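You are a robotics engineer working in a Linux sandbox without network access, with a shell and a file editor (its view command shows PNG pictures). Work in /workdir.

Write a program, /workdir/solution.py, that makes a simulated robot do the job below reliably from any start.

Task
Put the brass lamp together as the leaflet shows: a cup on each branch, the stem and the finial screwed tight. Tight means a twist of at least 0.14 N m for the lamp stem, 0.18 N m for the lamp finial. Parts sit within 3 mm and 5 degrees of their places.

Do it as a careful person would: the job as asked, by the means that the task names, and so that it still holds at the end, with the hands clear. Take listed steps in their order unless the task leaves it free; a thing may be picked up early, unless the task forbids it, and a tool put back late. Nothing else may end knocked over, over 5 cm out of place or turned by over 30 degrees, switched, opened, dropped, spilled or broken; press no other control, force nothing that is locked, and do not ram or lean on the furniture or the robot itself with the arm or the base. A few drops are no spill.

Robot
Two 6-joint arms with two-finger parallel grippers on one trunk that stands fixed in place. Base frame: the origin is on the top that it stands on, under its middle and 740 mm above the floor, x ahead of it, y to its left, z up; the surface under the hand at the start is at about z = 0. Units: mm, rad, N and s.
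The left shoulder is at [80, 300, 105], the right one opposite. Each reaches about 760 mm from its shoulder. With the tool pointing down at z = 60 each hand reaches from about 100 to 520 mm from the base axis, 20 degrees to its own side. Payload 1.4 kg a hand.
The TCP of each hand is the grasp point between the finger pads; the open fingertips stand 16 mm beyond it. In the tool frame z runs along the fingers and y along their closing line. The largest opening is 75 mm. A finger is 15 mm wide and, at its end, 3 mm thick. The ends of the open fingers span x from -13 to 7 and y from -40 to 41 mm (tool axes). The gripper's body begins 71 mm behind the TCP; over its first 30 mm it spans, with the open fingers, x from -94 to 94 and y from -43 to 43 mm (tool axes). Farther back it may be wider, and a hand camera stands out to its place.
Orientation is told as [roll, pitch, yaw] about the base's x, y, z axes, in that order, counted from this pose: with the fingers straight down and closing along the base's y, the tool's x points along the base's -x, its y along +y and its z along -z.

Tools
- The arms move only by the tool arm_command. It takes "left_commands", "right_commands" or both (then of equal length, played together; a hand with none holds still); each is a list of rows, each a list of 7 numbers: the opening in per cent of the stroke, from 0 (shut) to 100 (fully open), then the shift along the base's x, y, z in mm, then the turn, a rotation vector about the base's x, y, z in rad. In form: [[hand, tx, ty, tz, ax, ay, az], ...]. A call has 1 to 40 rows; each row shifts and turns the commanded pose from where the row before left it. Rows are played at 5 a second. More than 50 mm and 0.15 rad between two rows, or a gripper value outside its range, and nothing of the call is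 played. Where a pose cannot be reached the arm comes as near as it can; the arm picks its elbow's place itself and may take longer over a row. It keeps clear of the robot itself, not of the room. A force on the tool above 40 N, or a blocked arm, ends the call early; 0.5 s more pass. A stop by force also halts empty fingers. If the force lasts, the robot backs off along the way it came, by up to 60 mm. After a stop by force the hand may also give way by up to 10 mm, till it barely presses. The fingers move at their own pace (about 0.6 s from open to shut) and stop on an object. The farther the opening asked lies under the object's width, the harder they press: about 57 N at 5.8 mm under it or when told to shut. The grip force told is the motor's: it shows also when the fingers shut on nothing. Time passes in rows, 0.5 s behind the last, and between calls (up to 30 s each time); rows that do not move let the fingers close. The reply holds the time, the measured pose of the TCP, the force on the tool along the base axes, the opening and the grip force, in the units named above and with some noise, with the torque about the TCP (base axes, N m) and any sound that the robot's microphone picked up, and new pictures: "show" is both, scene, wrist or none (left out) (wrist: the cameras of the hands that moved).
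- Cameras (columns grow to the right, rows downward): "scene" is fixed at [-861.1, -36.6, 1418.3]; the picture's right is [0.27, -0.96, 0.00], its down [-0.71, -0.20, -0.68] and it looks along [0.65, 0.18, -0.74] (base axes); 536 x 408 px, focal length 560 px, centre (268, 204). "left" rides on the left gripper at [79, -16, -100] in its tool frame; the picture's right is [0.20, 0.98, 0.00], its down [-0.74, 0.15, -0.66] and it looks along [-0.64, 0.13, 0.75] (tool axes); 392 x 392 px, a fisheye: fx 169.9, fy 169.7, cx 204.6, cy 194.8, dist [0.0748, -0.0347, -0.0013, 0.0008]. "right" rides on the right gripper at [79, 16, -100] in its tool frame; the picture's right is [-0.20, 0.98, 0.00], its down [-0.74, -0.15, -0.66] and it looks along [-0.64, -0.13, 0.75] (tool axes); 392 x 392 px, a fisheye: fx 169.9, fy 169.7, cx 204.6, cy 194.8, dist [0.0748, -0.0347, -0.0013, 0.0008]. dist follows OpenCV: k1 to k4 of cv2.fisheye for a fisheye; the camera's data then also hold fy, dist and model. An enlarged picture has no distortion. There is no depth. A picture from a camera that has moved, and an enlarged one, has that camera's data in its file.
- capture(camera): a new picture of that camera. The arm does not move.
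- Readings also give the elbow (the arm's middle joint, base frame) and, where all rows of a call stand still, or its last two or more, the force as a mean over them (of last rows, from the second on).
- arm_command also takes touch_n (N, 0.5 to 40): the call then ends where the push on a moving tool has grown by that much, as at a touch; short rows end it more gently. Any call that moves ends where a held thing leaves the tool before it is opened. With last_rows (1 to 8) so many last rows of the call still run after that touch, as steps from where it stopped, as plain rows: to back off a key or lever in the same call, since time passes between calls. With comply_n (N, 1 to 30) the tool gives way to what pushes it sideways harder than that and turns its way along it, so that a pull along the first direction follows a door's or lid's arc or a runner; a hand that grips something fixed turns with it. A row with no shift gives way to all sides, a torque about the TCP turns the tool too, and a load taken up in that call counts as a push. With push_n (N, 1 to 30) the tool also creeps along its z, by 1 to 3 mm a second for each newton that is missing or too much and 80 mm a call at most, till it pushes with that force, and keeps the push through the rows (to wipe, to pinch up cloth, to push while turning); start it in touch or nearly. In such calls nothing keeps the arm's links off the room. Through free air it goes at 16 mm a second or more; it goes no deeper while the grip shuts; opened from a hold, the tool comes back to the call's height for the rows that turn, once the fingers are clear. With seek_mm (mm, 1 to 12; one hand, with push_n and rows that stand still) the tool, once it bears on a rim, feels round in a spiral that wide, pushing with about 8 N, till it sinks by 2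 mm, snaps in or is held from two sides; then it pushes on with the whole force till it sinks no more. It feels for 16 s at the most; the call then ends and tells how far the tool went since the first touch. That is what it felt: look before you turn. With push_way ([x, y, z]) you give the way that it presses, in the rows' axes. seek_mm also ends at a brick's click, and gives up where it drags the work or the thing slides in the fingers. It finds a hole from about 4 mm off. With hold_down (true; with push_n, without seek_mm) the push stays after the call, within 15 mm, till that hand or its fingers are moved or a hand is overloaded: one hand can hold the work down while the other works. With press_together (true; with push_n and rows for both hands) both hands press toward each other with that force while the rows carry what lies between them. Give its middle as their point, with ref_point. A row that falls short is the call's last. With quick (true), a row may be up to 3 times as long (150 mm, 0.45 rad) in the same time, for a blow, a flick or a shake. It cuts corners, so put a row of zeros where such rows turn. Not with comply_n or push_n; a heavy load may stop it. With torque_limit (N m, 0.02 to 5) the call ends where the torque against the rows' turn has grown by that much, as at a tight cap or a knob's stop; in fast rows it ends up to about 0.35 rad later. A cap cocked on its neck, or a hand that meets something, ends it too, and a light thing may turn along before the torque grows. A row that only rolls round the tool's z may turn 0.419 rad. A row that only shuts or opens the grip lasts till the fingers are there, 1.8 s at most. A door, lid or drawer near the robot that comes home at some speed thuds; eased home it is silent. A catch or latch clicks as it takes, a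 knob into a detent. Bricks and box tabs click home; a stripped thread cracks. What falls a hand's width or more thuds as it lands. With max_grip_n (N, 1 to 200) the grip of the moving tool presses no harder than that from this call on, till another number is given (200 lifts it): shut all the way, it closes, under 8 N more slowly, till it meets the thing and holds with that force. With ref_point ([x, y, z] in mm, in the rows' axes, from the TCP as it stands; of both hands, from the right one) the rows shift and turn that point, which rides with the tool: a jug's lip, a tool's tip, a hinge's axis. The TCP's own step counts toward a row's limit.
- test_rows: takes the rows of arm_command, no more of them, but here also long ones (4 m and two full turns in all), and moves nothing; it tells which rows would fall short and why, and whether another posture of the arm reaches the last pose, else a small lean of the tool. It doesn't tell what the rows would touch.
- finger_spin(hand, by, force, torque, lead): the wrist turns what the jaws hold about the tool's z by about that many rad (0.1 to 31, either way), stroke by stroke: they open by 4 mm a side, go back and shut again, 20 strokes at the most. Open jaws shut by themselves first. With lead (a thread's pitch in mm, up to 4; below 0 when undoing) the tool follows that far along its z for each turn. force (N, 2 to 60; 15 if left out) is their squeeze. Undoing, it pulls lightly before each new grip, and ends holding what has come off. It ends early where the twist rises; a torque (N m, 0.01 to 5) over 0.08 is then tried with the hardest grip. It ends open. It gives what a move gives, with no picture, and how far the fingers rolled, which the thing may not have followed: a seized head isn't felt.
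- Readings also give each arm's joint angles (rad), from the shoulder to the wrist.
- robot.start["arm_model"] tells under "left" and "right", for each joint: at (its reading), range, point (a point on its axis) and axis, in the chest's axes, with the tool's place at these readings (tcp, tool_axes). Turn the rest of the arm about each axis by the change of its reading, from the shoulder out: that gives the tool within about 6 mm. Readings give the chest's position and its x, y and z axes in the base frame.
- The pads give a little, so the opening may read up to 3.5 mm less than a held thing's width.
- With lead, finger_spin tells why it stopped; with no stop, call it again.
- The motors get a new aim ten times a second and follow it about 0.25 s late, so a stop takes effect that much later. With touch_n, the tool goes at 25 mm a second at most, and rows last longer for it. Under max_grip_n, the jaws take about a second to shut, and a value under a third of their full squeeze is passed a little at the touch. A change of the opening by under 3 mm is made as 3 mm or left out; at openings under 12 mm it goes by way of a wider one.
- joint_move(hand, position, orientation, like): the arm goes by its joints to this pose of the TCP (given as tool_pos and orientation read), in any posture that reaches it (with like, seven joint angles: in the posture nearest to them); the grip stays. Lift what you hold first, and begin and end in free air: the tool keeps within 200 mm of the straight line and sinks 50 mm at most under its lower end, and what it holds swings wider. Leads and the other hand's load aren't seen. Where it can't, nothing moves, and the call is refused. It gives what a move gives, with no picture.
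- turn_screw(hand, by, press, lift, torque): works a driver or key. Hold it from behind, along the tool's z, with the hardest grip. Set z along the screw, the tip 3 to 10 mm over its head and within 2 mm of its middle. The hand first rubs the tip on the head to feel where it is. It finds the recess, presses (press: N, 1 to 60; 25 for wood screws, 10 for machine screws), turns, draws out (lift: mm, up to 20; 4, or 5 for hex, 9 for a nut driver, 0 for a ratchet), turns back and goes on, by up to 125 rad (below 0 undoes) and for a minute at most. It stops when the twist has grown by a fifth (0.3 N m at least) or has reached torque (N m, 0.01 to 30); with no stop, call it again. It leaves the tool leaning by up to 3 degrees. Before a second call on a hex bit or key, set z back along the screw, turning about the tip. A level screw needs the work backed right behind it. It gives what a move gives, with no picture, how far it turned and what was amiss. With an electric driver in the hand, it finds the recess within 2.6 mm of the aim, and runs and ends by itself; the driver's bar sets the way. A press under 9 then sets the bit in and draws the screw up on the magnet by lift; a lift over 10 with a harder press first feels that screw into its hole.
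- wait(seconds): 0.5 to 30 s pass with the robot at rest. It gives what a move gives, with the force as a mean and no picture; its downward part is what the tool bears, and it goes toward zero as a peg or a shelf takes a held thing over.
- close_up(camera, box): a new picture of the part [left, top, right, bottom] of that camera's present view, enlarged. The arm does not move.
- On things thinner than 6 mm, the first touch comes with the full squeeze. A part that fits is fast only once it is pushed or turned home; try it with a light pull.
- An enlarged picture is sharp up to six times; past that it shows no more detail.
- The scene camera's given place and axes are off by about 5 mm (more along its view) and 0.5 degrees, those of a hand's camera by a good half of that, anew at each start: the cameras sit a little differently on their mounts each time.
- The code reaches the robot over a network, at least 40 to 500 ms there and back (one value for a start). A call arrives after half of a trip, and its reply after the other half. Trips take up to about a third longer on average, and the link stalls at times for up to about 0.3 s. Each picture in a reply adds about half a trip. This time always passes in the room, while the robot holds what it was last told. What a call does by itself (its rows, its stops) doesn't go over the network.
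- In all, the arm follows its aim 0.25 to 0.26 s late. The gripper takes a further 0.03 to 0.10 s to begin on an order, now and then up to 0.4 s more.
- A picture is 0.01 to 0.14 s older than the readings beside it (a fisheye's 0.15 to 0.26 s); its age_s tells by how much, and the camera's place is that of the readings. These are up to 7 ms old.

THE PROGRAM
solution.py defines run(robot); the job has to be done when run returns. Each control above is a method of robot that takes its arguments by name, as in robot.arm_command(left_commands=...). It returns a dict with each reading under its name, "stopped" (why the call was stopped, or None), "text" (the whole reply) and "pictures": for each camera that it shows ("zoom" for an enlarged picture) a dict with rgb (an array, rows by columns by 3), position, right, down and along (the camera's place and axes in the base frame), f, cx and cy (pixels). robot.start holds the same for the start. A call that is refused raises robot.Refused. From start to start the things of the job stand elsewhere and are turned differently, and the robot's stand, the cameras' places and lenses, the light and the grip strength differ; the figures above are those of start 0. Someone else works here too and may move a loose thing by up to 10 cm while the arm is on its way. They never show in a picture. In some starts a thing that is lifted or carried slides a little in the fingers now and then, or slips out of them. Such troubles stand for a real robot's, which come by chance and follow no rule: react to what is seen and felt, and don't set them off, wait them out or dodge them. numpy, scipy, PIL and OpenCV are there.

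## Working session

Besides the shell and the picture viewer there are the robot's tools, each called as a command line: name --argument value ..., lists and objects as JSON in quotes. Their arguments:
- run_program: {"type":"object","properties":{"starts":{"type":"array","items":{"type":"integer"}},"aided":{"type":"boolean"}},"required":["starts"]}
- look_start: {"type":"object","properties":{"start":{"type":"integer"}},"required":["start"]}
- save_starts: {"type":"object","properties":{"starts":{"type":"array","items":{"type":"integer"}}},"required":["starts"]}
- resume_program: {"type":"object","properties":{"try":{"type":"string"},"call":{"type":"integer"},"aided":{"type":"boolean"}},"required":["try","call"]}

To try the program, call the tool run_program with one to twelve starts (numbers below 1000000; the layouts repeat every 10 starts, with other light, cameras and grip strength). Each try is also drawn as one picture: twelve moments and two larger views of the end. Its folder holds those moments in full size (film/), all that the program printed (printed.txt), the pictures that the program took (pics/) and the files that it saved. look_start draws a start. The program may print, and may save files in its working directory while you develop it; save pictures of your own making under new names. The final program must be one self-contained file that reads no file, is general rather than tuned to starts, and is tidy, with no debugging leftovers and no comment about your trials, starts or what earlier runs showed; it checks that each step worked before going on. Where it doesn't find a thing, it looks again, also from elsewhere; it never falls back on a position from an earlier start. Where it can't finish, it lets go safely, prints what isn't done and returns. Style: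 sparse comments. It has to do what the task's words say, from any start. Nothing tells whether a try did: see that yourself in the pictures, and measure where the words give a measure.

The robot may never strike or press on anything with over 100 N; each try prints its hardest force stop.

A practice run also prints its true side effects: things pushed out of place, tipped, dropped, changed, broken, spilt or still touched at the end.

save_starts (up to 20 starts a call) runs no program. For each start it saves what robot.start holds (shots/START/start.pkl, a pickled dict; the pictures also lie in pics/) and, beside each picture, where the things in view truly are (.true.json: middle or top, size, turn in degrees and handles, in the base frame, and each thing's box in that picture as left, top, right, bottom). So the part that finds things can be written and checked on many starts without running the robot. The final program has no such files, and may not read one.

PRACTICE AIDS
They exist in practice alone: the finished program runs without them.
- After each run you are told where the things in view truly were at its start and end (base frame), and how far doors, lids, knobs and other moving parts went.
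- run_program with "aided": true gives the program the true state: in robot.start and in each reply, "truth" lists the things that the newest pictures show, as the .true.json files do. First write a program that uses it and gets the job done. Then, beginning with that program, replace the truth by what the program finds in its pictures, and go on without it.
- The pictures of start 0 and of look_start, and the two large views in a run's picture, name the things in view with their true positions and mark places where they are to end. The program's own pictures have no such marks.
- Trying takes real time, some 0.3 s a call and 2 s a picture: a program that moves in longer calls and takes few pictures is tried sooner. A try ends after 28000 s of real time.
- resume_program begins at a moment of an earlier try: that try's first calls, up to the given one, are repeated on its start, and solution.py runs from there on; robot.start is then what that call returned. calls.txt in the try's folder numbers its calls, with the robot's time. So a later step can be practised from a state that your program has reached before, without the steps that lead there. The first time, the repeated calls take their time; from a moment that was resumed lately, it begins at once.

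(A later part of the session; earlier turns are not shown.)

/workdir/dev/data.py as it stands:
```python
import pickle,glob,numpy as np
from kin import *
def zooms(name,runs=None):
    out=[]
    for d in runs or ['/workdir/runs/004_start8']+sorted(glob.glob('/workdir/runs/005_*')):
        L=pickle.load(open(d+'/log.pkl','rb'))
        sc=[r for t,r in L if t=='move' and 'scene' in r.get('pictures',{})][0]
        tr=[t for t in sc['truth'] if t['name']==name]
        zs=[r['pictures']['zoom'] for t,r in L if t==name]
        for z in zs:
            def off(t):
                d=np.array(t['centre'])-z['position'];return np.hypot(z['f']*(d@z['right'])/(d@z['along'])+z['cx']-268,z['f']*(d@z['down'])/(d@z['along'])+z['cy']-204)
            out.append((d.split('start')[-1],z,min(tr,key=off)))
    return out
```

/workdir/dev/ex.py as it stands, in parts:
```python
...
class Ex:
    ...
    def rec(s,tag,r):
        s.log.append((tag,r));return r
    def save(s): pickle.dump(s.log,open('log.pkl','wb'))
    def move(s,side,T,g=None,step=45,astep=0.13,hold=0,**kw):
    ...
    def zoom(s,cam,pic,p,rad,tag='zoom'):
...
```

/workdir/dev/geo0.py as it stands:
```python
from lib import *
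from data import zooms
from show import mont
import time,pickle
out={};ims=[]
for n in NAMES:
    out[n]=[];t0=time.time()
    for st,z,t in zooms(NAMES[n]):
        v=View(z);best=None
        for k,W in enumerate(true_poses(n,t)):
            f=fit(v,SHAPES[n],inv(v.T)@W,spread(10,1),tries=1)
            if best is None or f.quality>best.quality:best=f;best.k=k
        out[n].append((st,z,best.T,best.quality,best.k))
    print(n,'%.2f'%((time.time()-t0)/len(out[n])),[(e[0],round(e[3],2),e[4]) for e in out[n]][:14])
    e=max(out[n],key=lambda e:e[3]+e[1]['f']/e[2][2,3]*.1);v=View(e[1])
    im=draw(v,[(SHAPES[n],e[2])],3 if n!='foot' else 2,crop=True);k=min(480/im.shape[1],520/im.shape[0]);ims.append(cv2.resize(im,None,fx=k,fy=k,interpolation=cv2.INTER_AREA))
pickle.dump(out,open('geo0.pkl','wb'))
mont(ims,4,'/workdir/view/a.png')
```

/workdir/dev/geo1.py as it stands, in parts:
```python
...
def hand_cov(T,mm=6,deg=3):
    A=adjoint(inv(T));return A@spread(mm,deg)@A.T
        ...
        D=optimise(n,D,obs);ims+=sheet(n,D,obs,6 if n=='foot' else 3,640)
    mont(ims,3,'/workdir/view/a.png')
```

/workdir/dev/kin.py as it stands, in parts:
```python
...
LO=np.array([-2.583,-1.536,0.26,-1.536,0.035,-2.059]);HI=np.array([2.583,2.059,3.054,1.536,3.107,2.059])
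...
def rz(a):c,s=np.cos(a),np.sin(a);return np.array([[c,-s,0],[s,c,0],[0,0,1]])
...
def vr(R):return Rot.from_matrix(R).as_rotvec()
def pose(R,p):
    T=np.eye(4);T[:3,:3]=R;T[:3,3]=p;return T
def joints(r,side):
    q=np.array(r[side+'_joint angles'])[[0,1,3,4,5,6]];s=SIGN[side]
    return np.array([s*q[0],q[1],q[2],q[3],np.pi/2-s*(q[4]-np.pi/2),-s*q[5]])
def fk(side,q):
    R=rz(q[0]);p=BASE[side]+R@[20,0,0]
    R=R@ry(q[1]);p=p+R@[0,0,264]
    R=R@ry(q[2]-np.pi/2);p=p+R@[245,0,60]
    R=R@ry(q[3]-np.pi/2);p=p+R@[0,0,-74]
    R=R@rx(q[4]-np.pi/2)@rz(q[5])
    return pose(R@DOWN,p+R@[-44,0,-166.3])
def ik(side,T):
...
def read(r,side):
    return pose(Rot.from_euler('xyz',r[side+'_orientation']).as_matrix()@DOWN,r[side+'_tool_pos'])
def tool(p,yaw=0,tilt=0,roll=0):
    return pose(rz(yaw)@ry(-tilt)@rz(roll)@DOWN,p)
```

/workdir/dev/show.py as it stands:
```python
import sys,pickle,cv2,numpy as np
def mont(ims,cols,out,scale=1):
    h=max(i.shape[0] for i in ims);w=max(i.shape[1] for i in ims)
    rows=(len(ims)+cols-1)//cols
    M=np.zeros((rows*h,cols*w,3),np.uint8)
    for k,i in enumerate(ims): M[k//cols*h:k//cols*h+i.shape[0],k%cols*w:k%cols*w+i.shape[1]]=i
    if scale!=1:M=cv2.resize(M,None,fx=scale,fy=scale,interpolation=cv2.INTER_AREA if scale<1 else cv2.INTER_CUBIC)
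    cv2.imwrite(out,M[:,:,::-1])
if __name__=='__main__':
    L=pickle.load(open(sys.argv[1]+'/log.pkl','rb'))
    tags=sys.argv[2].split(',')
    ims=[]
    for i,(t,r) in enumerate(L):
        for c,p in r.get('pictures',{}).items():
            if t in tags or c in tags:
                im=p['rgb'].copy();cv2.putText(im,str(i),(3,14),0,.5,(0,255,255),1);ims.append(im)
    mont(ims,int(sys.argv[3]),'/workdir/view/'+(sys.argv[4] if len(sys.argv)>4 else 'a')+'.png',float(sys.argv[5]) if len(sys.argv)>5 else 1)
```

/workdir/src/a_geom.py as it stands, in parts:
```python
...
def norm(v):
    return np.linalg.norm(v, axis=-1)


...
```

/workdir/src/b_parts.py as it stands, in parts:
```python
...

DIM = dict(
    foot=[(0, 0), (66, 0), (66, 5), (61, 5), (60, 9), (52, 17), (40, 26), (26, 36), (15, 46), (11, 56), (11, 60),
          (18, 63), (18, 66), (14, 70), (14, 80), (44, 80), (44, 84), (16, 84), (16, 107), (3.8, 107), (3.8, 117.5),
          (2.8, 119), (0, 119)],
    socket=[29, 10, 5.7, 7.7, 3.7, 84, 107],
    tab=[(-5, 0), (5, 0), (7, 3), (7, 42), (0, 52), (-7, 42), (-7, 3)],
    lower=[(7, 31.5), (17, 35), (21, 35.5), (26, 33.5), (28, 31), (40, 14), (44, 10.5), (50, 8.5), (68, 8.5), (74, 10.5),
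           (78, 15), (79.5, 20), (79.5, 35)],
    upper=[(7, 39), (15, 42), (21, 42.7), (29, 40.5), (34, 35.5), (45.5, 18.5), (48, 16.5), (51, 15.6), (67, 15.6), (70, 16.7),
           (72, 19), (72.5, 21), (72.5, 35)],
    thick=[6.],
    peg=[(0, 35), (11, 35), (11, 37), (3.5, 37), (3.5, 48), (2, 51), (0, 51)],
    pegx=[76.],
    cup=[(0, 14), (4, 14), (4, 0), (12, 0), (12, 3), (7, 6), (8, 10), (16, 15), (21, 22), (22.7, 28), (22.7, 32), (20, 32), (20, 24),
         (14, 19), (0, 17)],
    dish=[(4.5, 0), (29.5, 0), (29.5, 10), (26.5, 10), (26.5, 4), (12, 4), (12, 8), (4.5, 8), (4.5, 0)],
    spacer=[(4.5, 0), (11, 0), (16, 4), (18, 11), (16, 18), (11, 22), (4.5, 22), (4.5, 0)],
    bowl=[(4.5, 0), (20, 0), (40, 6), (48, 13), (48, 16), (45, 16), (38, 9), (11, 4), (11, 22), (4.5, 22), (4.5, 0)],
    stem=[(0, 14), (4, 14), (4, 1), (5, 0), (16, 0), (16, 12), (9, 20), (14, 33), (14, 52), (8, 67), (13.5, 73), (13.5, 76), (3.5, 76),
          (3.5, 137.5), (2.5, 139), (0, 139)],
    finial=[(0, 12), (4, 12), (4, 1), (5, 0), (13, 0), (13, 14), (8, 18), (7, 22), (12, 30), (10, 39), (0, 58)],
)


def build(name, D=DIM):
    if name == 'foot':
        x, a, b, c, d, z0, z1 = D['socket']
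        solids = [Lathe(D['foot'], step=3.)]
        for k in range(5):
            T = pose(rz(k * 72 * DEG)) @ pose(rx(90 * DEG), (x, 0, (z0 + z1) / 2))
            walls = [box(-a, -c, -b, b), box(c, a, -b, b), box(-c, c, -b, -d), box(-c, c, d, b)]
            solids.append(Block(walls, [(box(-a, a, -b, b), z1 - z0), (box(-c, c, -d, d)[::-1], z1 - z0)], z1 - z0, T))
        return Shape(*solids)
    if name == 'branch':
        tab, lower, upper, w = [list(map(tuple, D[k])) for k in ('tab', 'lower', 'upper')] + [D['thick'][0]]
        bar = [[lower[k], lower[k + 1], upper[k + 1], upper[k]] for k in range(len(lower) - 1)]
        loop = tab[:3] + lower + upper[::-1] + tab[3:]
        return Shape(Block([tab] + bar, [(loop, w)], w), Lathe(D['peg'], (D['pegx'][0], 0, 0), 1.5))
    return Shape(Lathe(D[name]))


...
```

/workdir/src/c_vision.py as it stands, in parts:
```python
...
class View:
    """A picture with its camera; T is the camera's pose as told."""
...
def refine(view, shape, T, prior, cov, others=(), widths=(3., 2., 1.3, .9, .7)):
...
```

View /workdir/view/a.png

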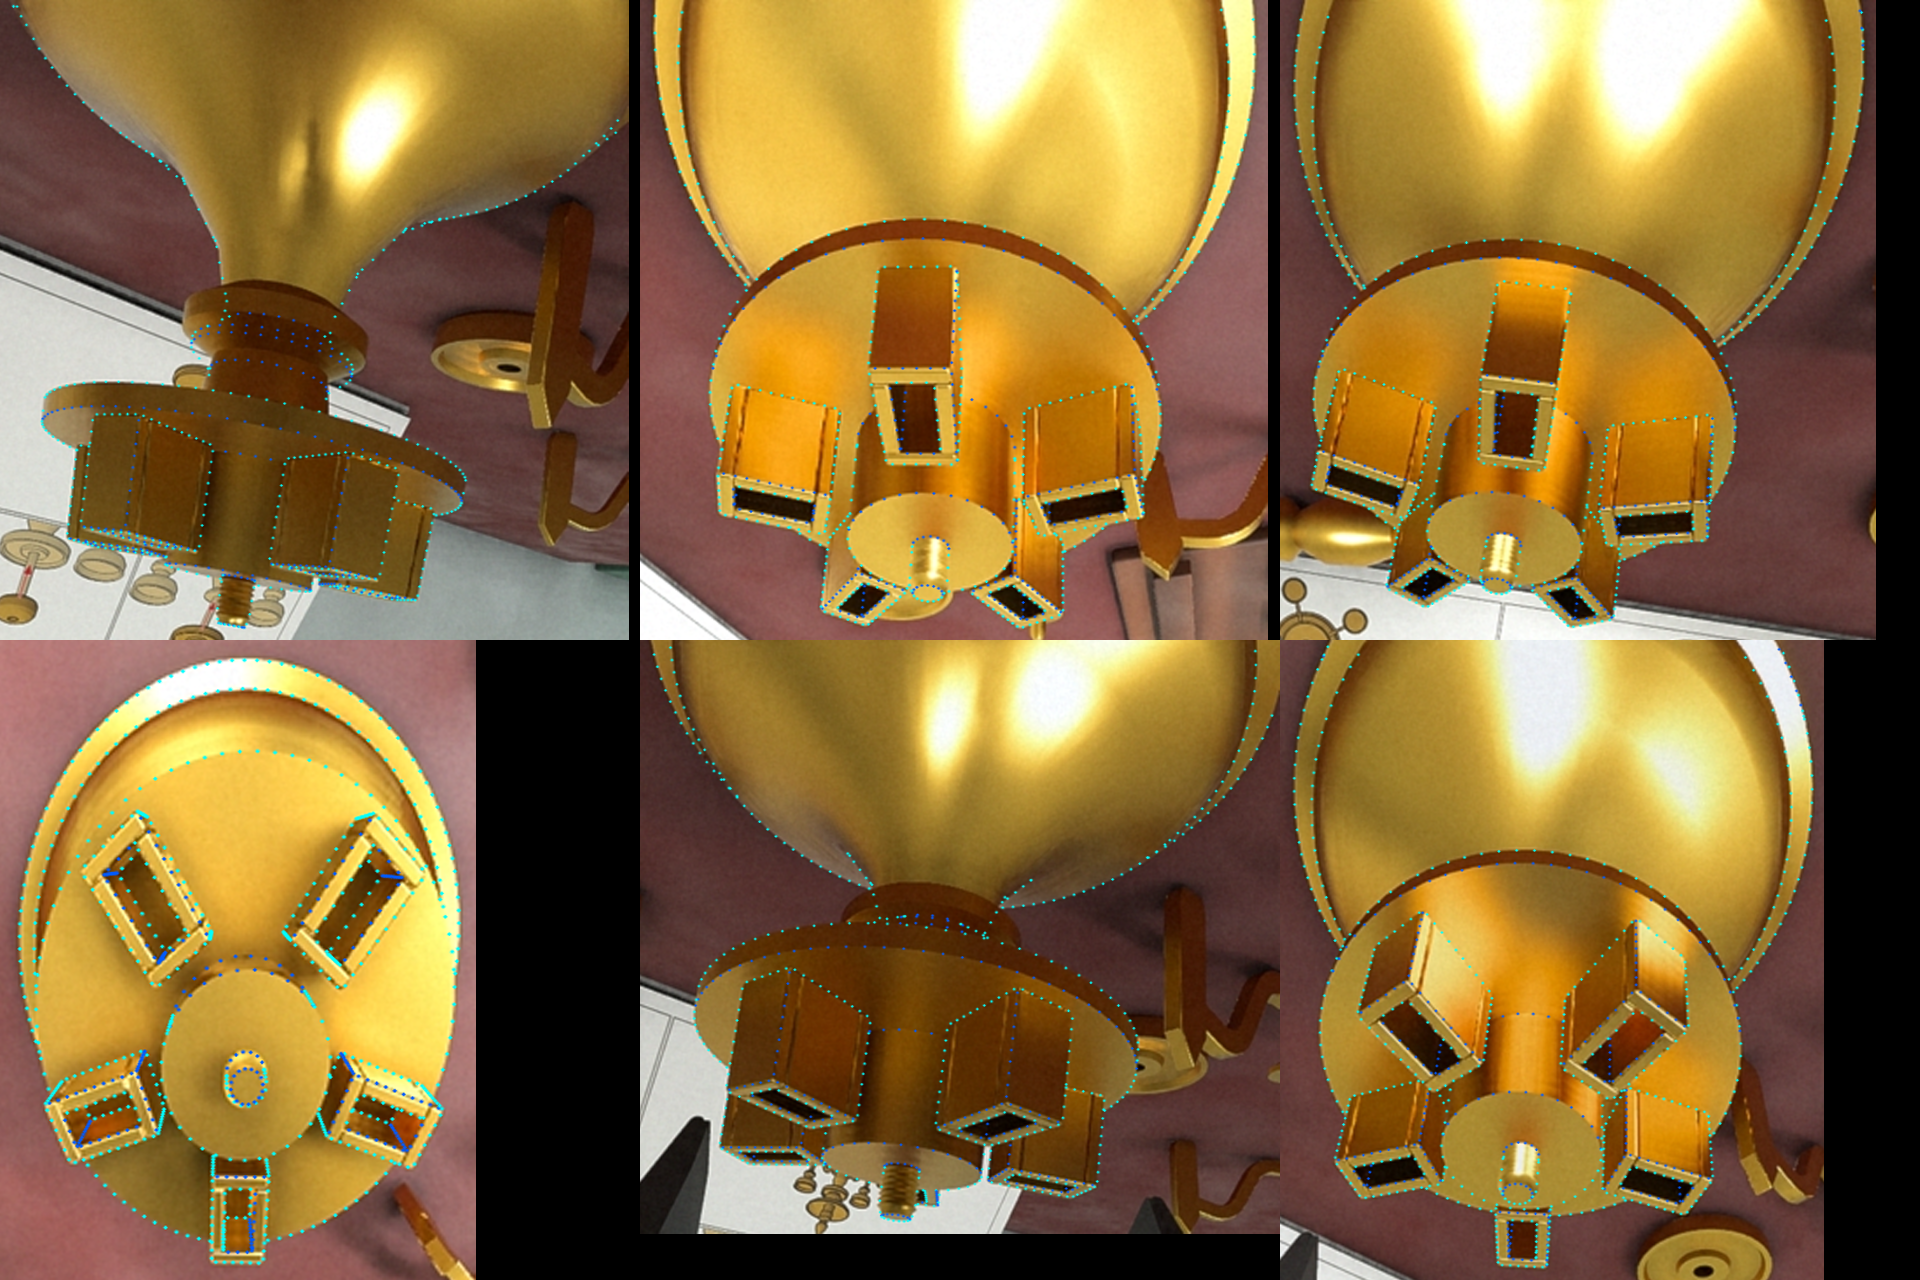

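```bash
cd /workdir/dev; python3 - <<'E'
import re
s=open('../src/b_parts.py').read()
a=s.index("    foot=[");b=s.index("    tab=[")
s=s[:a]+"""    foot=[(0, 0), (66, 0), (66, 5), (60, 5), (60.5, 9), (56.5, 15), (39, 24.3), (24.5, 33.5), (15, 45), (11, 54),
          (17, 58), (17, 62), (12, 66), (12, 83), (44, 83), (44, 87), (16, 87), (16, 109), (3.6, 109), (3.6, 117.5),
          (2.8, 119), (0, 119)],
    socket=[30, 9.85, 6, 7.3, 3.3, 87, 106.6],
"""+s[b:]
s=s.replace("dish=[(4.5, 0), (29.5, 0), (29.5, 10), (26.5, 10), (26.5, 4), (12, 4), (12, 8), (4.5, 8), (4.5, 0)]","dish=[(4.5, 0), (29.5, 0), (29.5, 9), (27, 9), (27, 4), (11, 4), (11, 7), (4.5, 7), (4.5, 0)]")
s=s.replace("spacer=[(4.5, 0), (11, 0), (16, 4), (18, 11), (16, 18), (11, 22), (4.5, 22), (4.5, 0)]","spacer=[(4.5, 0), (9, 0), (13.5, 2), (16.5, 6), (17.5, 11), (16.5, 16), (13.5, 20), (9, 22), (4.5, 22), (4.5, 0)]")
open('../src/b_parts.py','w').write(s)
E
export OMP_NUM_THREADS=1; python3 geo0.py >/dev/null; sed -i 's/sheet(n,D,obs,6 if n==.foot. else 3,640)/sheet(n,D,obs,2,470)/; s/mont(ims,3,/mont(ims,4,/' geo1.py; time python3 geo1.py foot branch cup dish spacer bowl stem finial | grep -v '^0\.'
```

```text
foot q 0.72 last step 0.15
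    foot=[(0.0, 0.0), (66.01, 0.0), (66.01, 4.8), (58.45, 4.8), (60.99, 6.96), (57.01, 14.39), (38.88, 24.2), (25.19, 32.76), (15.12, 45.11), (11.55, 54.58), (18.86, 58.79), (18.86, 62.83), (12.12, 67.0), (12.12, 83.04), (43.96, 83.04), (43.96, 86.93), (15.98, 86.93), (15.98, 108.94), (3.55, 108.94), (3.55, 117.97), (2.82, 119.07), (0.0, 119.07)],
    socket=[29.98, 9.82, 6.01, 7.23, 3.31, 87.09, 106.53],
branch q 0.76 last step 0.14
    tab=[(-4.92, 0.0), (4.92, 0.0), (6.78, 3.43), (6.78, 41.84), (0.0, 51.9), (-6.78, 41.84), (-6.78, 3.43)],
    lower=[(6.78, 31.65), (17.32, 35.12), (21.24, 35.63), (25.54, 34.4), (28.22, 31.96), (40.16, 14.12), (44.31, 10.56), (50.88, 8.17), (68.26, 8.17), (73.82, 10.62), (77.83, 14.67), (80.02, 19.8), (80.02, 35.0)],
    upper=[(6.78, 39.43), (15.79, 42.45), (21.62, 43.14), (28.92, 41.19), (34.13, 36.63), (45.95, 19.0), (48.3, 17.14), (52.04, 15.5), (66.8, 15.5), (70.35, 17.22), (71.56, 19.57), (72.59, 20.29), (72.59, 35.0)],
    thick=[5.47],
    peg=[(0.0, 37.13), (11.05, 37.13), (11.05, 37.12), (3.57, 37.12), (3.57, 46.05), (1.96, 49.26), (0.0, 49.26)],
    pegx=[76.32],
cup q 0.78 last step 0.03
    cup=[(0.0, 14.0), (4.0, 14.0), (4.0, 0.0), (11.85, 0.0), (11.85, 2.88), (7.91, 6.98), (7.76, 10.11), (18.4, 17.6), (21.38, 22.2), (22.76, 31.82), (22.76, 31.8), (20.15, 31.8), (20.15, 23.85), (14.0, 19.0), (0.0, 17.0)],
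dish q 0.64 last step 0.02
    dish=[(4.53, 0.0), (29.5, 0.0), (29.5, 8.16), (26.9, 8.16), (26.9, 3.79), (11.14, 3.79), (11.14, 8.16), (4.53, 8.16), (4.53, 0.0)],
spacer q 0.6 last step 0.14
    spacer=[(4.39, 0.0), (9.0, 0.0), (15.42, 2.35), (17.37, 5.96), (17.75, 12.06), (16.93, 15.33), (13.14, 19.95), (9.0, 21.34), (4.39, 21.34), (4.39, 0.0)],
bowl q 0.59 last step 0.07
    bowl=[(4.45, 0.0), (20.0, 0.0), (39.05, 4.98), (47.91, 13.17), (47.91, 16.14), (45.35, 16.14), (39.25, 8.76), (10.95, 3.9), (10.95, 22.14), (4.45, 22.14), (4.45, 0.0)],
stem q 0.68 last step 0.23
    stem=[(0.0, 13.98), (5.28, 13.98), (5.28, 1.11), (5.59, 0.0), (15.92, 0.0), (15.92, 12.11), (8.94, 19.06), (14.47, 34.16), (14.47, 52.38), (7.79, 66.55), (13.82, 72.47), (13.82, 75.58), (3.05, 75.58), (3.05, 138.51), (2.66, 138.68), (0.0, 138.68)],
finial q 0.69 last step 0.06
    finial=[(0.0, 12.0), (4.48, 12.0), (4.48, 1.54), (5.58, 0.0), (12.92, 0.0), (12.92, 14.02), (8.1, 17.7), (6.9, 21.97), (12.43, 29.91), (10.77, 38.06), (0.0, 59.44)],
real	0m33.743s
user	0m33.016s
sys	0m0.349s
```

View /workdir/view/a.png

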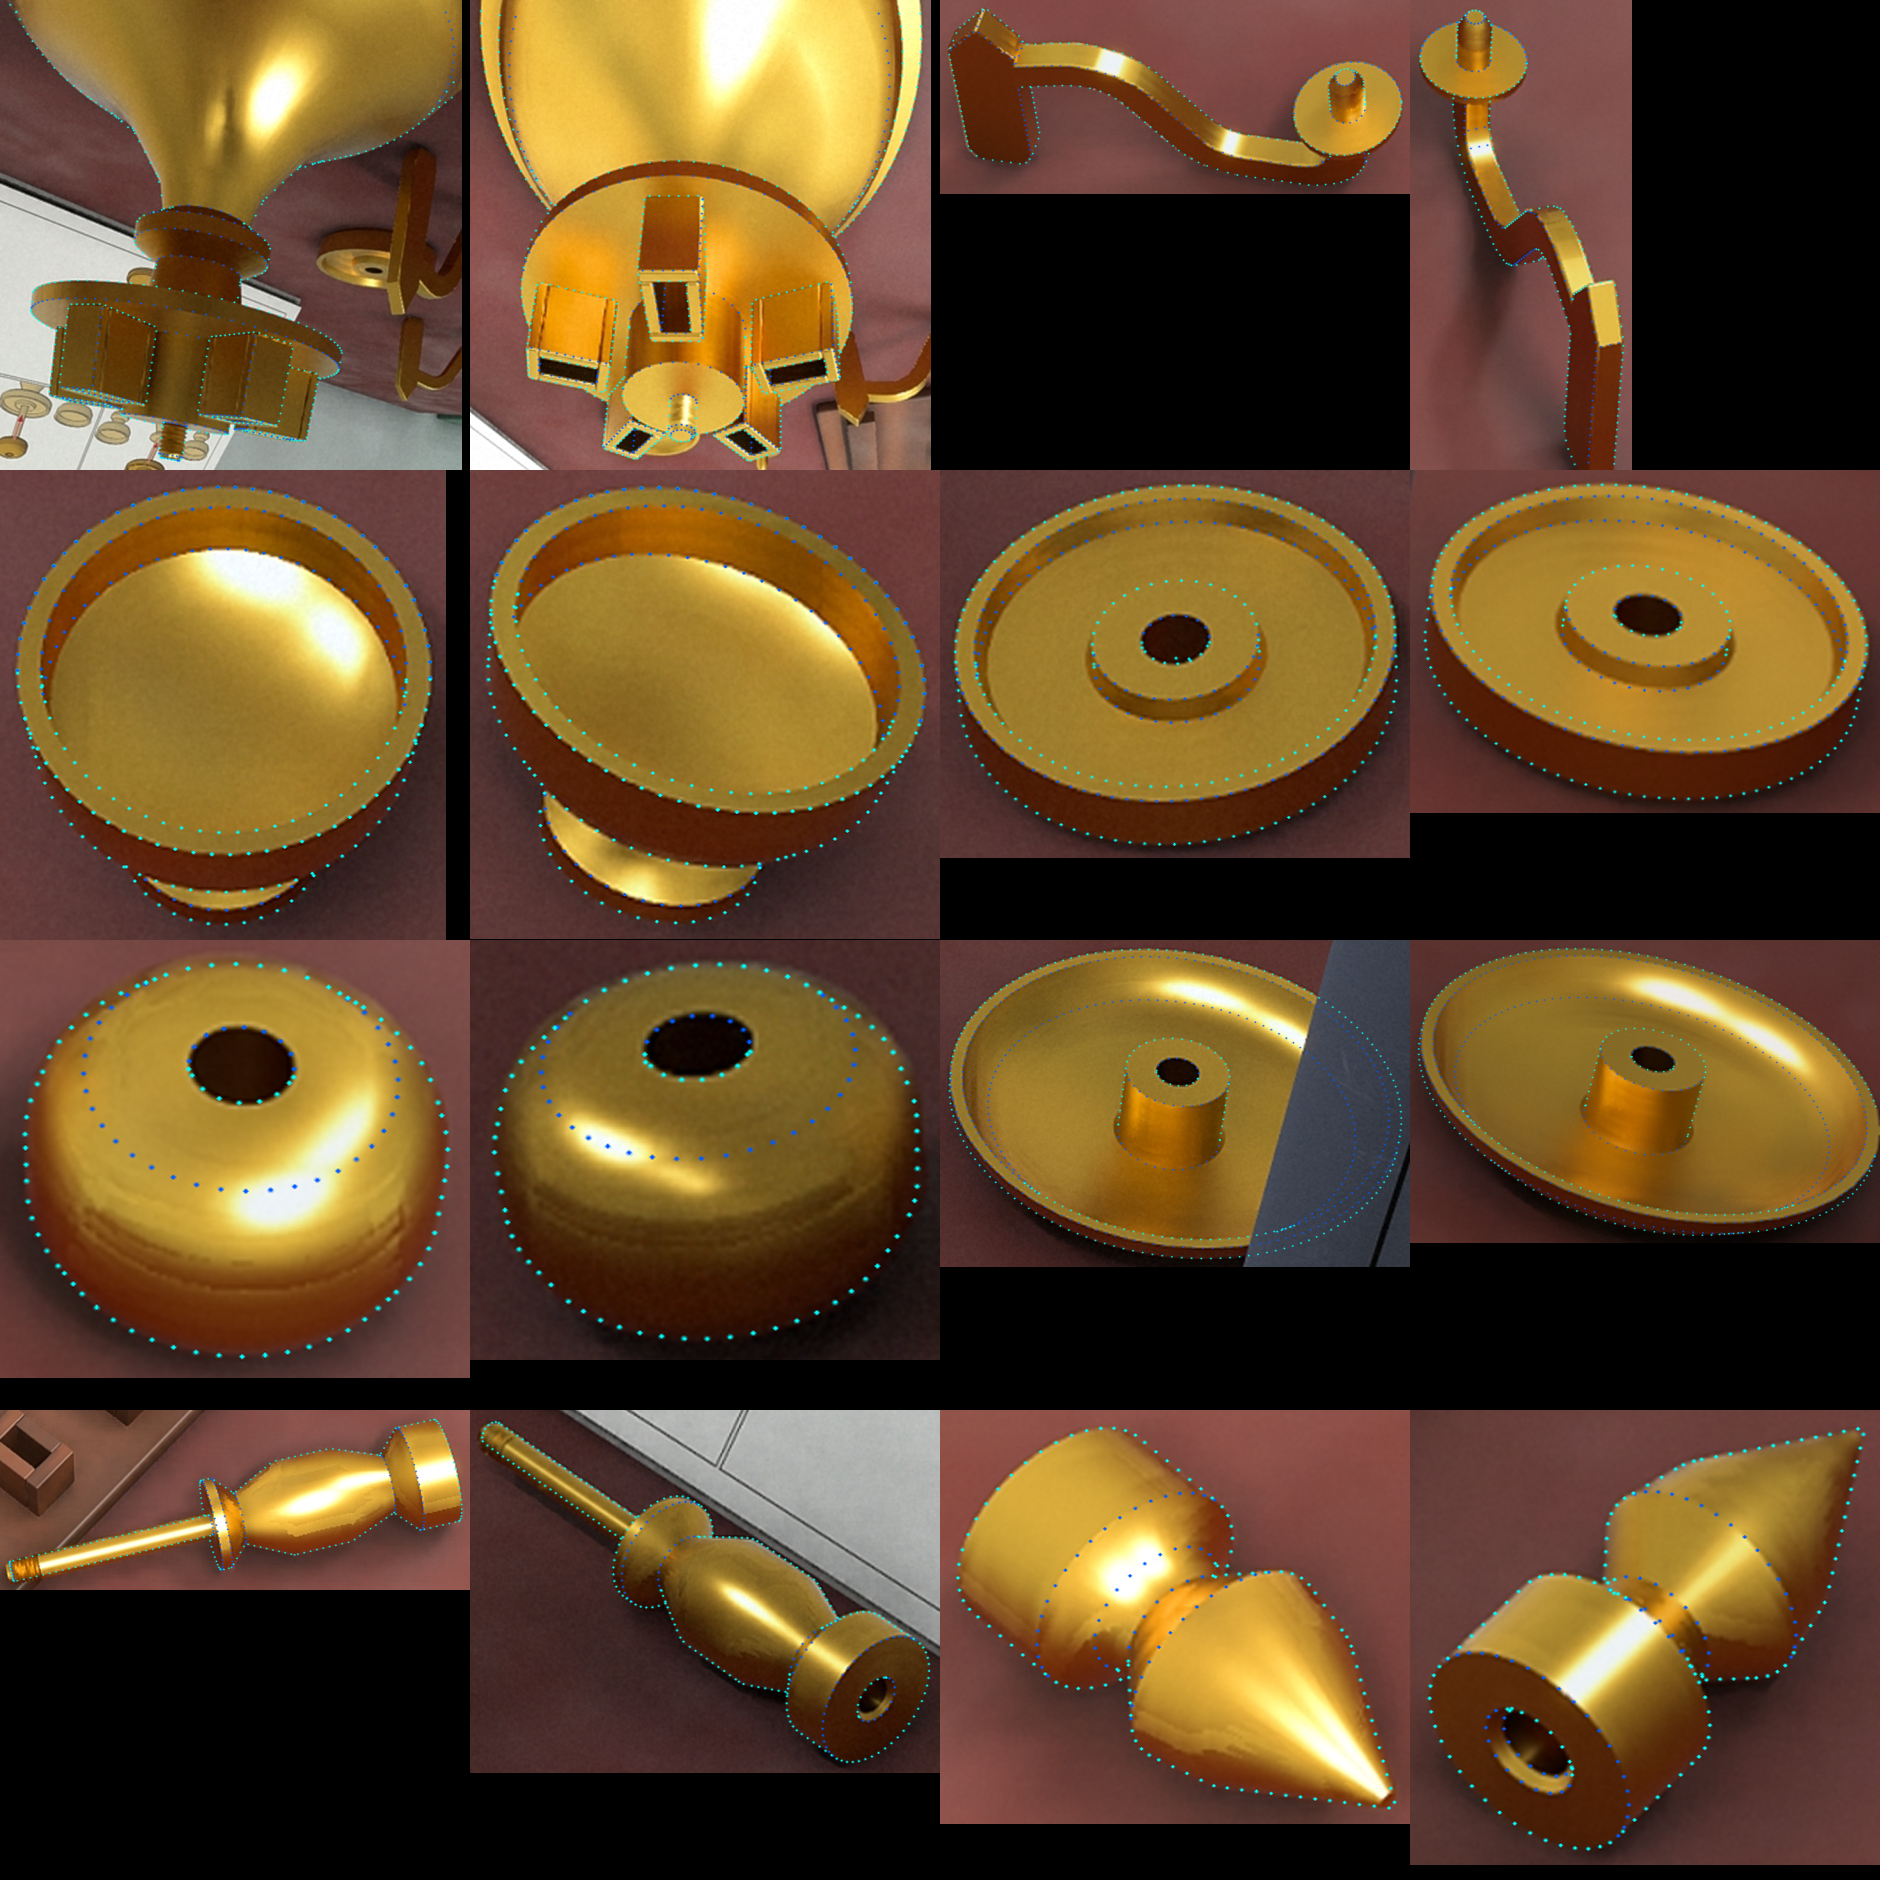

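```bash
cd /workdir; python3 - <<'E'
s=open('src/b_parts.py').read()
a=s.index("DIM = dict(");b=s.index("def build")
s=s[:a]+"""DIM = dict(
    foot=[(0, 0), (66, 0), (66, 4.9), (60, 4.9), (60.5, 9), (56.8, 14.5), (39, 24.2), (25, 33), (15.1, 45), (11.5, 54.5),
          (18.9, 58.8), (18.9, 62.8), (12.1, 67), (12.1, 83), (44, 83), (44, 87), (16, 87), (16, 109), (3.55, 109),
          (3.55, 117.9), (2.8, 119), (0, 119)],
    socket=[30, 9.82, 6, 7.25, 3.3, 87, 106.55],
    tab=[(-4.9, 0), (4.9, 0), (6.85, 3.3), (6.85, 41.9), (0, 51.9), (-6.85, 41.9), (-6.85, 3.3)],
    lower=[(6.85, 31.7), (17.3, 35.1), (21.2, 35.6), (25.5, 34.4), (28.2, 32), (40.2, 14.1), (44.3, 10.6), (50.9, 8.2),
           (68.3, 8.2), (73.8, 10.6), (77.8, 14.7), (80, 19.8), (80, 35)],
    upper=[(6.85, 39.4), (15.8, 42.5), (21.6, 43.1), (28.9, 41.2), (34.1, 36.6), (46, 19), (48.3, 17.1), (52, 15.5),
           (66.8, 15.5), (70.3, 17.2), (71.8, 19), (72.6, 21), (72.6, 35)],
    thick=[5.6],
    peg=[(0, 35), (11, 35), (11, 37.1), (3.55, 37.1), (3.55, 46), (2, 49.2), (0, 49.2)],
    pegx=[76.3],
    cup=[(0, 14), (4, 14), (4, 0), (11.9, 0), (11.9, 2.9), (7.9, 7), (7.8, 10.1), (18.4, 17.6), (21.6, 22.5), (22.75, 28),
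         (22.75, 31.9), (20.15, 31.9), (20.15, 23.9), (13, 20), (0, 18)],
    dish=[(4.5, 0), (22, 0), (29.5, 1.9), (29.5, 10), (26.9, 10), (26.9, 5.6), (11.1, 5.6), (11.1, 10), (4.5, 10), (4.5, 0)],
    spacer=[(4.45, 0), (9, 0), (13.5, 2), (16.5, 5.5), (17.8, 11), (16.5, 16.5), (13.5, 20), (9, 22), (4.45, 22), (4.45, 0)],
    bowl=[(4.45, 0), (20, 0), (39, 5), (47.9, 13.2), (47.9, 16.1), (45.35, 16.1), (41, 10.5), (33, 7), (11, 4), (11, 22.1),
          (4.45, 22.1), (4.45, 0)],
    stem=[(0, 14), (4, 14), (4, 1.5), (5.5, 0), (16, 0), (16, 12.1), (9, 19.1), (14.5, 34.2), (14.5, 52.4), (7.8, 66.6),
          (13.9, 72.6), (13.9, 75.7), (3.5, 75.7), (3.5, 137.5), (2.7, 138.8), (0, 138.8)],
    finial=[(0, 12), (4, 12), (4, 1.5), (5.5, 0), (13, 0), (13, 14), (8.1, 17.7), (6.9, 22), (12.2, 30), (10.6, 38), (.5, 58), (0, 58)],
)


"""+s[b:]
open('src/b_parts.py','w').write(s)
E
cat > solution.py <<'E'
import sys
sys.path.insert(0,'/workdir/dev')
from ex import *
import ex
def run(robot):
    e=Ex(robot);D=np.radians;rng=np.random.default_rng(1)
    e.rec('start',robot.start)
    t=[t for t in robot.start['truth'] if t['name']=='lamp foot'][0];f=np.array(t['centre'])
    def jmove(side,q,hold=2,**kw):
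        q0=ik(side,e.cmd[side]);n=int(max(1,np.abs(q-q0).max()/.075));rows=[]
        while True:
            Ts=[fk(side,q0+(q-q0)*k/n) for k in range(n+1)]
            rows=[[e.g[side],*map(float,b[:3,3]-a[:3,3]),*map(float,vr(b[:3,:3]@a[:3,:3].T))] for a,b in zip(Ts,Ts[1:])]
            if max(np.linalg.norm(r[1:4])/48 for r in rows)<1 and max(np.linalg.norm(r[4:])/.145 for r in rows)<1:break
            n+=1
        rows+=[[e.g[side],0,0,0,0,0,0]]*hold
        r=robot.arm_command(**{side+'_commands':rows},**kw);e.cmd[side]=Ts[-1];e.last=r;r['qcmd']=q.copy();r['side']=side
        if r['stopped']:print(r['stopped'])
        return e.rec('jmove',r)
    ex.print=lambda *a,**k:None
    e.move('right',tool([270,-270,160],D(8),D(0)))
    e.move('left',tool([398,297,155]))
    e.move('left',tool([380,297,260],0,D(35)))
    pts=np.array([[0,0,16],[0,45,16],[0,-45,16],[90,0,-105],[-94,50,-60],[-94,-50,-60],[0,65,-60],[0,-65,-60]])
    def ok(T):
        P=pts@T[:3,:3].T+T[:3,3]
        near=np.hypot(*(P[:,:2]-f[:2]).T)<110
        w=np.array([.707,-.707]) if f[1]>100 else np.array([1,0])
        return (P[:,2]>np.where(near,150,100)).all() and ((P[:,:2]-f[:2])@w).max()<110+.3*P[:,2].min() and np.hypot(*(P[:,:2]-[60,300]).T).min()>170
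    n=0
    while n<30:
        q0=ik('left',e.cmd['left'])
        q=np.clip(q0+rng.normal(size=6)*[.35,.5,.5,.5,.5,.9],LO+.1,HI-.1);T=fk('left',q)
        c=T[:3,:3]@[79,-16,-100]+T[:3,3];d=T[:3,:3].T@(f+[0,0,20]-c);L=np.linalg.norm(d)
        if not 130<L<300 or d@[-.45,.1,.89]/L<.87 or d[0]/L>-.05 and False or d@[-.82,0,.57]/L>.95:continue
        if not all(ok(fk('left',q0+(q-q0)*k)) for k in np.linspace(.1,1,10)):continue
        n+=1
        r=jmove('left',q,show='wrist')
        e.zoom('left',r['pictures']['left'],f+[0,0,15],85,'hfoot')
    q=ik('left',tool([f[0],f[1],170],np.arctan2(f[1]-300,f[0]-60),D(25)))
    jmove('left',ik('left',tool([f[0],f[1],230],np.arctan2(f[1]-300,f[0]-60),D(35))))
    r=jmove('left',q,show='wrist');lp=r['pictures']['left']
    for j in range(6):
        for s in [1,2,3,4,6,4,3,2,1,0,-1,-2,-4,-6,-3,0]:
            q1=q.copy();q1[j]+=s*(.005 if j<3 else .012)
            r=jmove('left',q1,hold=0);r['j']=j
            if s in(6,-6,0):e.zoom('left',lp,f+[0,0,15],75,'hfoot')
    e.save()
E
```

```text
(no output)
```

run_program --starts '[8,21,36]' --aided true

```text
start 8: the program ran to its end; ended at 209 s after 185 calls; force stops 0; side effects: none; picture: runs/006_start8/film.png
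truly, at the start (base frame, mm): lamp foot middle [344.0, 216.0, 60.0], turned 137.0 degrees; lamp branch middle [652.0, 345.0, 21.0], turned 66.0 degrees; oil cup middle [192.0, 261.0, 16.0], turned -113.0 degrees; lamp branch middle [373.0, 353.0, 21.0], turned 132.0 degrees; oil cup middle [-34.0, 148.0, 16.0], turned -26.0 degrees; lamp branch middle [449.0, 302.0, 21.0], turned 39.0 degrees; oil cup middle [140.0, -12.0, 16.0], turned 55.0 degrees; lamp branch middle [615.0, 607.0, 21.0], turned -64.0 degrees; oil cup middle [162.0, 131.0, 16.0], turned 170.0 degrees; lamp branch middle [180.0, 377.0, 21.0], turned 114.0 degrees; oil cup middle [197.0, -104.0, 16.0], turned -78.0 degrees; drip dish middle [518.0, 270.0, 5.0], turned 71.0 degrees; ball spacer middle [281.0, 307.0, 11.0], turned -102.0 degrees; oil bowl middle [276.0, 57.0, 11.0], turned 51.0 degrees; lamp stem middle [386.0, 38.0, 14.0], turned -122.0 degrees; lamp finial middle [274.0, 435.0, 13.0], turned -2.0 degrees
truly, at the end (base frame, mm): lamp foot middle [344.0, 216.0, 60.0], turned 137.0 degrees; lamp branch middle [652.0, 345.0, 21.0], turned 66.0 degrees; oil cup middle [192.0, 261.0, 16.0], turned -113.0 degrees; lamp branch middle [373.0, 353.0, 21.0], turned 132.0 degrees; oil cup middle [-34.0, 148.0, 16.0], turned -26.0 degrees; lamp branch middle [449.0, 302.0, 21.0], turned 39.0 degrees; oil cup middle [140.0, -12.0, 16.0], turned 55.0 degrees; lamp branch middle [615.0, 607.0, 21.0], turned -64.0 degrees; oil cup middle [162.0, 131.0, 16.0], turned 170.0 degrees; lamp branch middle [180.0, 377.0, 21.0], turned 114.0 degrees; oil cup middle [197.0, -104.0, 16.0], turned -78.0 degrees; drip dish middle [518.0, 270.0, 5.0], turned 71.0 degrees; ball spacer middle [281.0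, 307.0, 11.0], turned -102.0 degrees; oil bowl middle [276.0, 57.0, 11.0], turned 51.0 degrees; lamp stem middle [386.0, 38.0, 14.0], turned -122.0 degrees; lamp finial middle [274.0, 435.0, 13.0], turned -2.0 degrees

start 21: the program ran to its end; ended at 190 s after 185 calls; force stops 0; side effects: none; picture: runs/006_start21/film.png
truly, at the start (base frame, mm): lamp foot middle [394.0, 198.0, 60.0], turned 35.0 degrees; lamp branch middle [422.0, 603.0, 21.0], turned 58.0 degrees; oil cup middle [-80.0, 120.0, 16.0], turned -152.0 degrees; lamp branch middle [532.0, 228.0, 21.0], turned 132.0 degrees; oil cup middle [207.0, 312.0, 16.0], turned 102.0 degrees; lamp branch middle [293.0, 430.0, 21.0], turned -180.0 degrees; oil cup middle [84.0, -128.0, 16.0], turned 40.0 degrees; lamp branch middle [497.0, 686.0, 21.0], turned -22.0 degrees; oil cup middle [223.0, 172.0, 16.0], turned 141.0 degrees; lamp branch middle [690.0, 283.0, 21.0], turned -50.0 degrees; oil cup middle [76.0, 159.0, 16.0], turned 65.0 degrees; drip dish middle [146.0, 224.0, 5.0], turned -121.0 degrees; ball spacer middle [351.0, 328.0, 11.0], turned -4.0 degrees; oil bowl middle [255.0, -11.0, 11.0], turned -112.0 degrees; lamp stem middle [431.0, 76.0, 14.0], turned 42.0 degrees; lamp finial middle [674.0, 535.0, 13.0], turned -148.0 degrees
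truly, at the end (base frame, mm): lamp foot middle [394.0, 198.0, 60.0], turned 35.0 degrees; lamp branch middle [422.0, 603.0, 21.0], turned 58.0 degrees; oil cup middle [-80.0, 120.0, 16.0], turned -152.0 degrees; lamp branch middle [532.0, 228.0, 21.0], turned 132.0 degrees; oil cup middle [207.0, 312.0, 16.0], turned 102.0 degrees; lamp branch middle [293.0, 430.0, 21.0], turned -180.0 degrees; oil cup middle [84.0, -128.0, 16.0], turned 40.0 degrees; lamp branch middle [497.0, 686.0, 21.0], turned -22.0 degrees; oil cup middle [223.0, 172.0, 16.0], turned 141.0 degrees; lamp branch middle [690.0, 283.0, 21.0], turned -50.0 degrees; oil cup middle [76.0, 159.0, 16.0], turned 65.0 degrees; drip dish middle [146.0, 224.0, 5.0], turned -121.0 degrees; ball spacer middle [351.0, 328.0, 11.0], turned -4.0 degrees; oil bowl middle [255.0, -11.0, 11.0], turned -112.0 degrees; lamp stem middle [431.0, 76.0, 14.0], turned 42.0 degrees; lamp finial middle [674.0, 535.0, 13.0], turned -148.0 degrees

start 36: the program ran to its end; ended at 164 s after 185 calls; force stops 0; side effects: none; picture: runs/006_start36/film.png
truly, at the start (base frame, mm): lamp foot middle [330.0, 50.0, 60.0], turned -90.0 degrees; lamp branch middle [240.0, 342.0, 29.0], turned 172.0 degrees; oil cup middle [144.0, -121.0, 16.0], turned -124.0 degrees; lamp branch middle [137.0, 202.0, 21.0], turned -143.0 degrees; oil cup middle [169.0, 40.0, 16.0], turned 6.0 degrees; lamp branch middle [447.0, 286.0, 21.0], turned 63.0 degrees; oil cup middle [428.0, -344.0, 16.0], turned 90.0 degrees; lamp branch middle [231.0, 150.0, 21.0], turned 90.0 degrees; oil cup middle [369.0, -140.0, 16.0], turned -160.0 degrees; lamp branch middle [484.0, 5.0, 21.0], turned 133.0 degrees; oil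 cup middle [306.0, -223.0, 16.0], turned -156.0 degrees; drip dish middle [463.0, 93.0, 5.0], turned -134.0 degrees; ball spacer middle [473.0, 411.0, 11.0], turned 76.0 degrees; oil bowl middle [537.0, -231.0, 11.0], turned -99.0 degrees; lamp stem middle [304.0, 486.0, 14.0], turned 135.0 degrees; lamp finial middle [455.0, 179.0, 13.0], turned 93.0 degrees
truly, at the end (base frame, mm): lamp foot middle [330.0, 50.0, 60.0], turned -90.0 degrees; lamp branch middle [240.0, 342.0, 29.0], turned 172.0 degrees; oil cup middle [144.0, -121.0, 16.0], turned -124.0 degrees; lamp branch middle [137.0, 202.0, 21.0], turned -143.0 degrees; oil cup middle [169.0, 40.0, 16.0], turned 6.0 degrees; lamp branch middle [447.0, 286.0, 21.0], turned 63.0 degrees; oil cup middle [428.0, -344.0, 16.0], turned 90.0 degrees; lamp branch middle [231.0, 150.0, 21.0], turned 90.0 degrees; oil cup middle [369.0, -140.0, 16.0], turned -160.0 degrees; lamp branch middle [484.0, 5.0, 21.0], turned 133.0 degrees; oil cup middle [306.0, -223.0, 16.0], turned -156.0 degrees; drip dish middle [463.0, 93.0, 5.0], turned -134.0 degrees; ball spacer middle [473.0, 411.0, 11.0], turned 76.0 degrees; oil bowl middle [537.0, -231.0, 11.0], turned -99.0 degrees; lamp stem middle [304.0, 486.0, 14.0], turned 135.0 degrees; lamp finial middle [455.0, 179.0, 13.0], turned 93.0 degrees
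```

```bash
cd /workdir/dev; cat > cal0.py <<'E'
from lib import *
import kin,pickle,sys
from geo1 import hand_cov
res={}
for st in ('8','21','36'):
    L=pickle.load(open(f'/workdir/runs/006_start{st}/log.pkl','rb'))
    s=L[0][1];t=[t for t in s['truth'] if t['name']=='lamp foot'][0]
    F=pose(rz(t['yaw']*DEG),np.array(t['centre'])*[1,1,0])
    rows=[];Ms=[]
    for tag,r in L:
        if tag=='jmove':
            last=r;rows.append(dict(qc=r['qcmd'],q=kin.joints(r,'left'),T=kin.read(r,'left'),j=r.get('j'),F=r['left_contact_force'],M=r['left_wrist_torque']))
        if tag=='hfoot':
            v=View(r['pictures']['zoom']);T=inv(v.T)@F
            Ms.append(inv(kin.read(last,'left'))@v.T)
            f=fit(v,SHAPES['foot'],T,hand_cov(T,8,3.5),tries=4)
            f=refine(v,SHAPES['foot'],f.T,f.T,hand_cov(T,8,3.5))
            rows[-1].update(cam=v.T,true=F@inv(f.T),quality=f.quality,info=f.info,CF=f.T)
    M=np.median(Ms,0);print(st,M[:3],np.array([r['quality'] for r in rows if 'cam' in r]))
    res[st]=rows,M
pickle.dump(res,open('cal0.pkl','wb'))
E
export OMP_NUM_THREADS=1; python3 cal0.py; cat > cal1.py <<'E'
from lib import *
import kin,pickle
import matplotlib; matplotlib.use('Agg'); import matplotlib.pyplot as plt
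res=pickle.load(open('cal0.pkl','rb'))
fig,ax=plt.subplots(4,6,figsize=(19,11))
for st,(rows,M) in res.items():
    u,_,v=np.linalg.svd(M[:3,:3]);M[:3,:3]=u@v
    for r in rows:
        if 'cam' in r and r['quality']>.5:
            r['qr']=kin.ik('left',r['cam']@inv(M));r['qt']=kin.ik('left',r['true']@inv(M))
    A=[r for r in rows[:30] if r.get('qt') is not None]
    for j in range(6):
        ax[0,j].plot([r['q'][j] for r in A],[(r['qt'][j]-r['qr'][j])/DEG for r in A],'o');ax[0,j].set_title(f'true-read j{j}')
        ax[1,j].plot([r['qc'][j]-p['qc'][j] for p,r in zip(rows,rows[1:30])],[(r['q'][j]-r['qc'][j])/DEG for r in rows[1:30]],'o');ax[1,j].set_title('read-cmd vs last move')
        B=[r for r in rows if r['j']==j]
        ax[2,j].plot([(r['qc'][j]-B[-1]['qc'][j])/DEG for r in B],[(r['q'][j]-B[-1]['qc'][j])/DEG for r in B],'.-');ax[2,j].set_title('read vs cmd')
        B=[r for r in rows if r['j'] is not None and r.get('qt') is not None]
        ax[3,j].plot([(r['qt'][j]-r['qr'][j])/DEG for r in B],'.-');ax[3,j].set_title('true-read in wiggles')
plt.tight_layout();plt.savefig('/workdir/view/a.png',dpi=90)
E
python3 cal1.py
```

```text
8 [[   0.2    -0.74   -0.64   78.73]
 [   0.98    0.15    0.13  -16.31]
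 [  -0.     -0.66    0.75 -100.19]] [0.69 0.69 0.72 0.69 0.69 0.46 0.68 0.69 0.7  0.69 0.7  0.68 0.68 0.71 0.7  0.6  0.68 0.7  0.71 0.72 0.67 0.71 0.72 0.74 0.69 0.73 0.73 0.43 0.69 0.7  0.7  0.7  0.7  0.7  0.7  0.7  0.7  0.69 0.69
 0.71 0.7  0.7  0.69 0.7  0.73 0.7  0.69 0.69 0.71 0.7  0.7  0.7  0.7  0.71]
21 [[   0.2    -0.74   -0.64   78.68]
 [   0.98    0.15    0.13  -16.26]
 [  -0.     -0.66    0.75 -100.17]] [0.63 0.62 0.64 0.66 0.67 0.67 0.61 0.5  0.67 0.66 0.66 0.41 0.68 0.52 0.61 0.67 0.67 0.68 0.66 0.66 0.67 0.68 0.62 0.6  0.57 0.67 0.66 0.65 0.66 0.69 0.67 0.66 0.67 0.66 0.65 0.66 0.67 0.67 0.65
 0.66 0.7  0.66 0.65 0.66 0.7  0.65 0.67 0.66 0.66 0.67 0.68 0.67 0.65 0.65]
36 [[   0.2    -0.74   -0.64   78.61]
 [   0.98    0.15    0.13  -16.32]
 [   0.     -0.66    0.75 -100.21]] [0.69 0.69 0.54 0.7  0.69 0.66 0.7  0.58 0.67 0.65 0.69 0.7  0.65 0.65 0.69 0.67 0.68 0.7  0.72 0.7  0.71 0.68 0.71 0.69 0.69 0.69 0.7  0.7  0.56 0.65 0.67 0.67 0.68 0.67 0.68 0.67 0.68 0.67 0.68
 0.67 0.69 0.67 0.69 0.68 0.7  0.67 0.66 0.67 0.69 0.68 0.68 0.67 0.68 0.67]Traceback (most recent call last):
  File "/workdir/dev/cal1.py", line 3, in <module>
    import matplotlib; matplotlib.use('Agg'); import matplotlib.pyplot as plt
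    ^^^^^^^^^^^^^^^^^
ModuleNotFoundError: No module named 'matplotlib'
```

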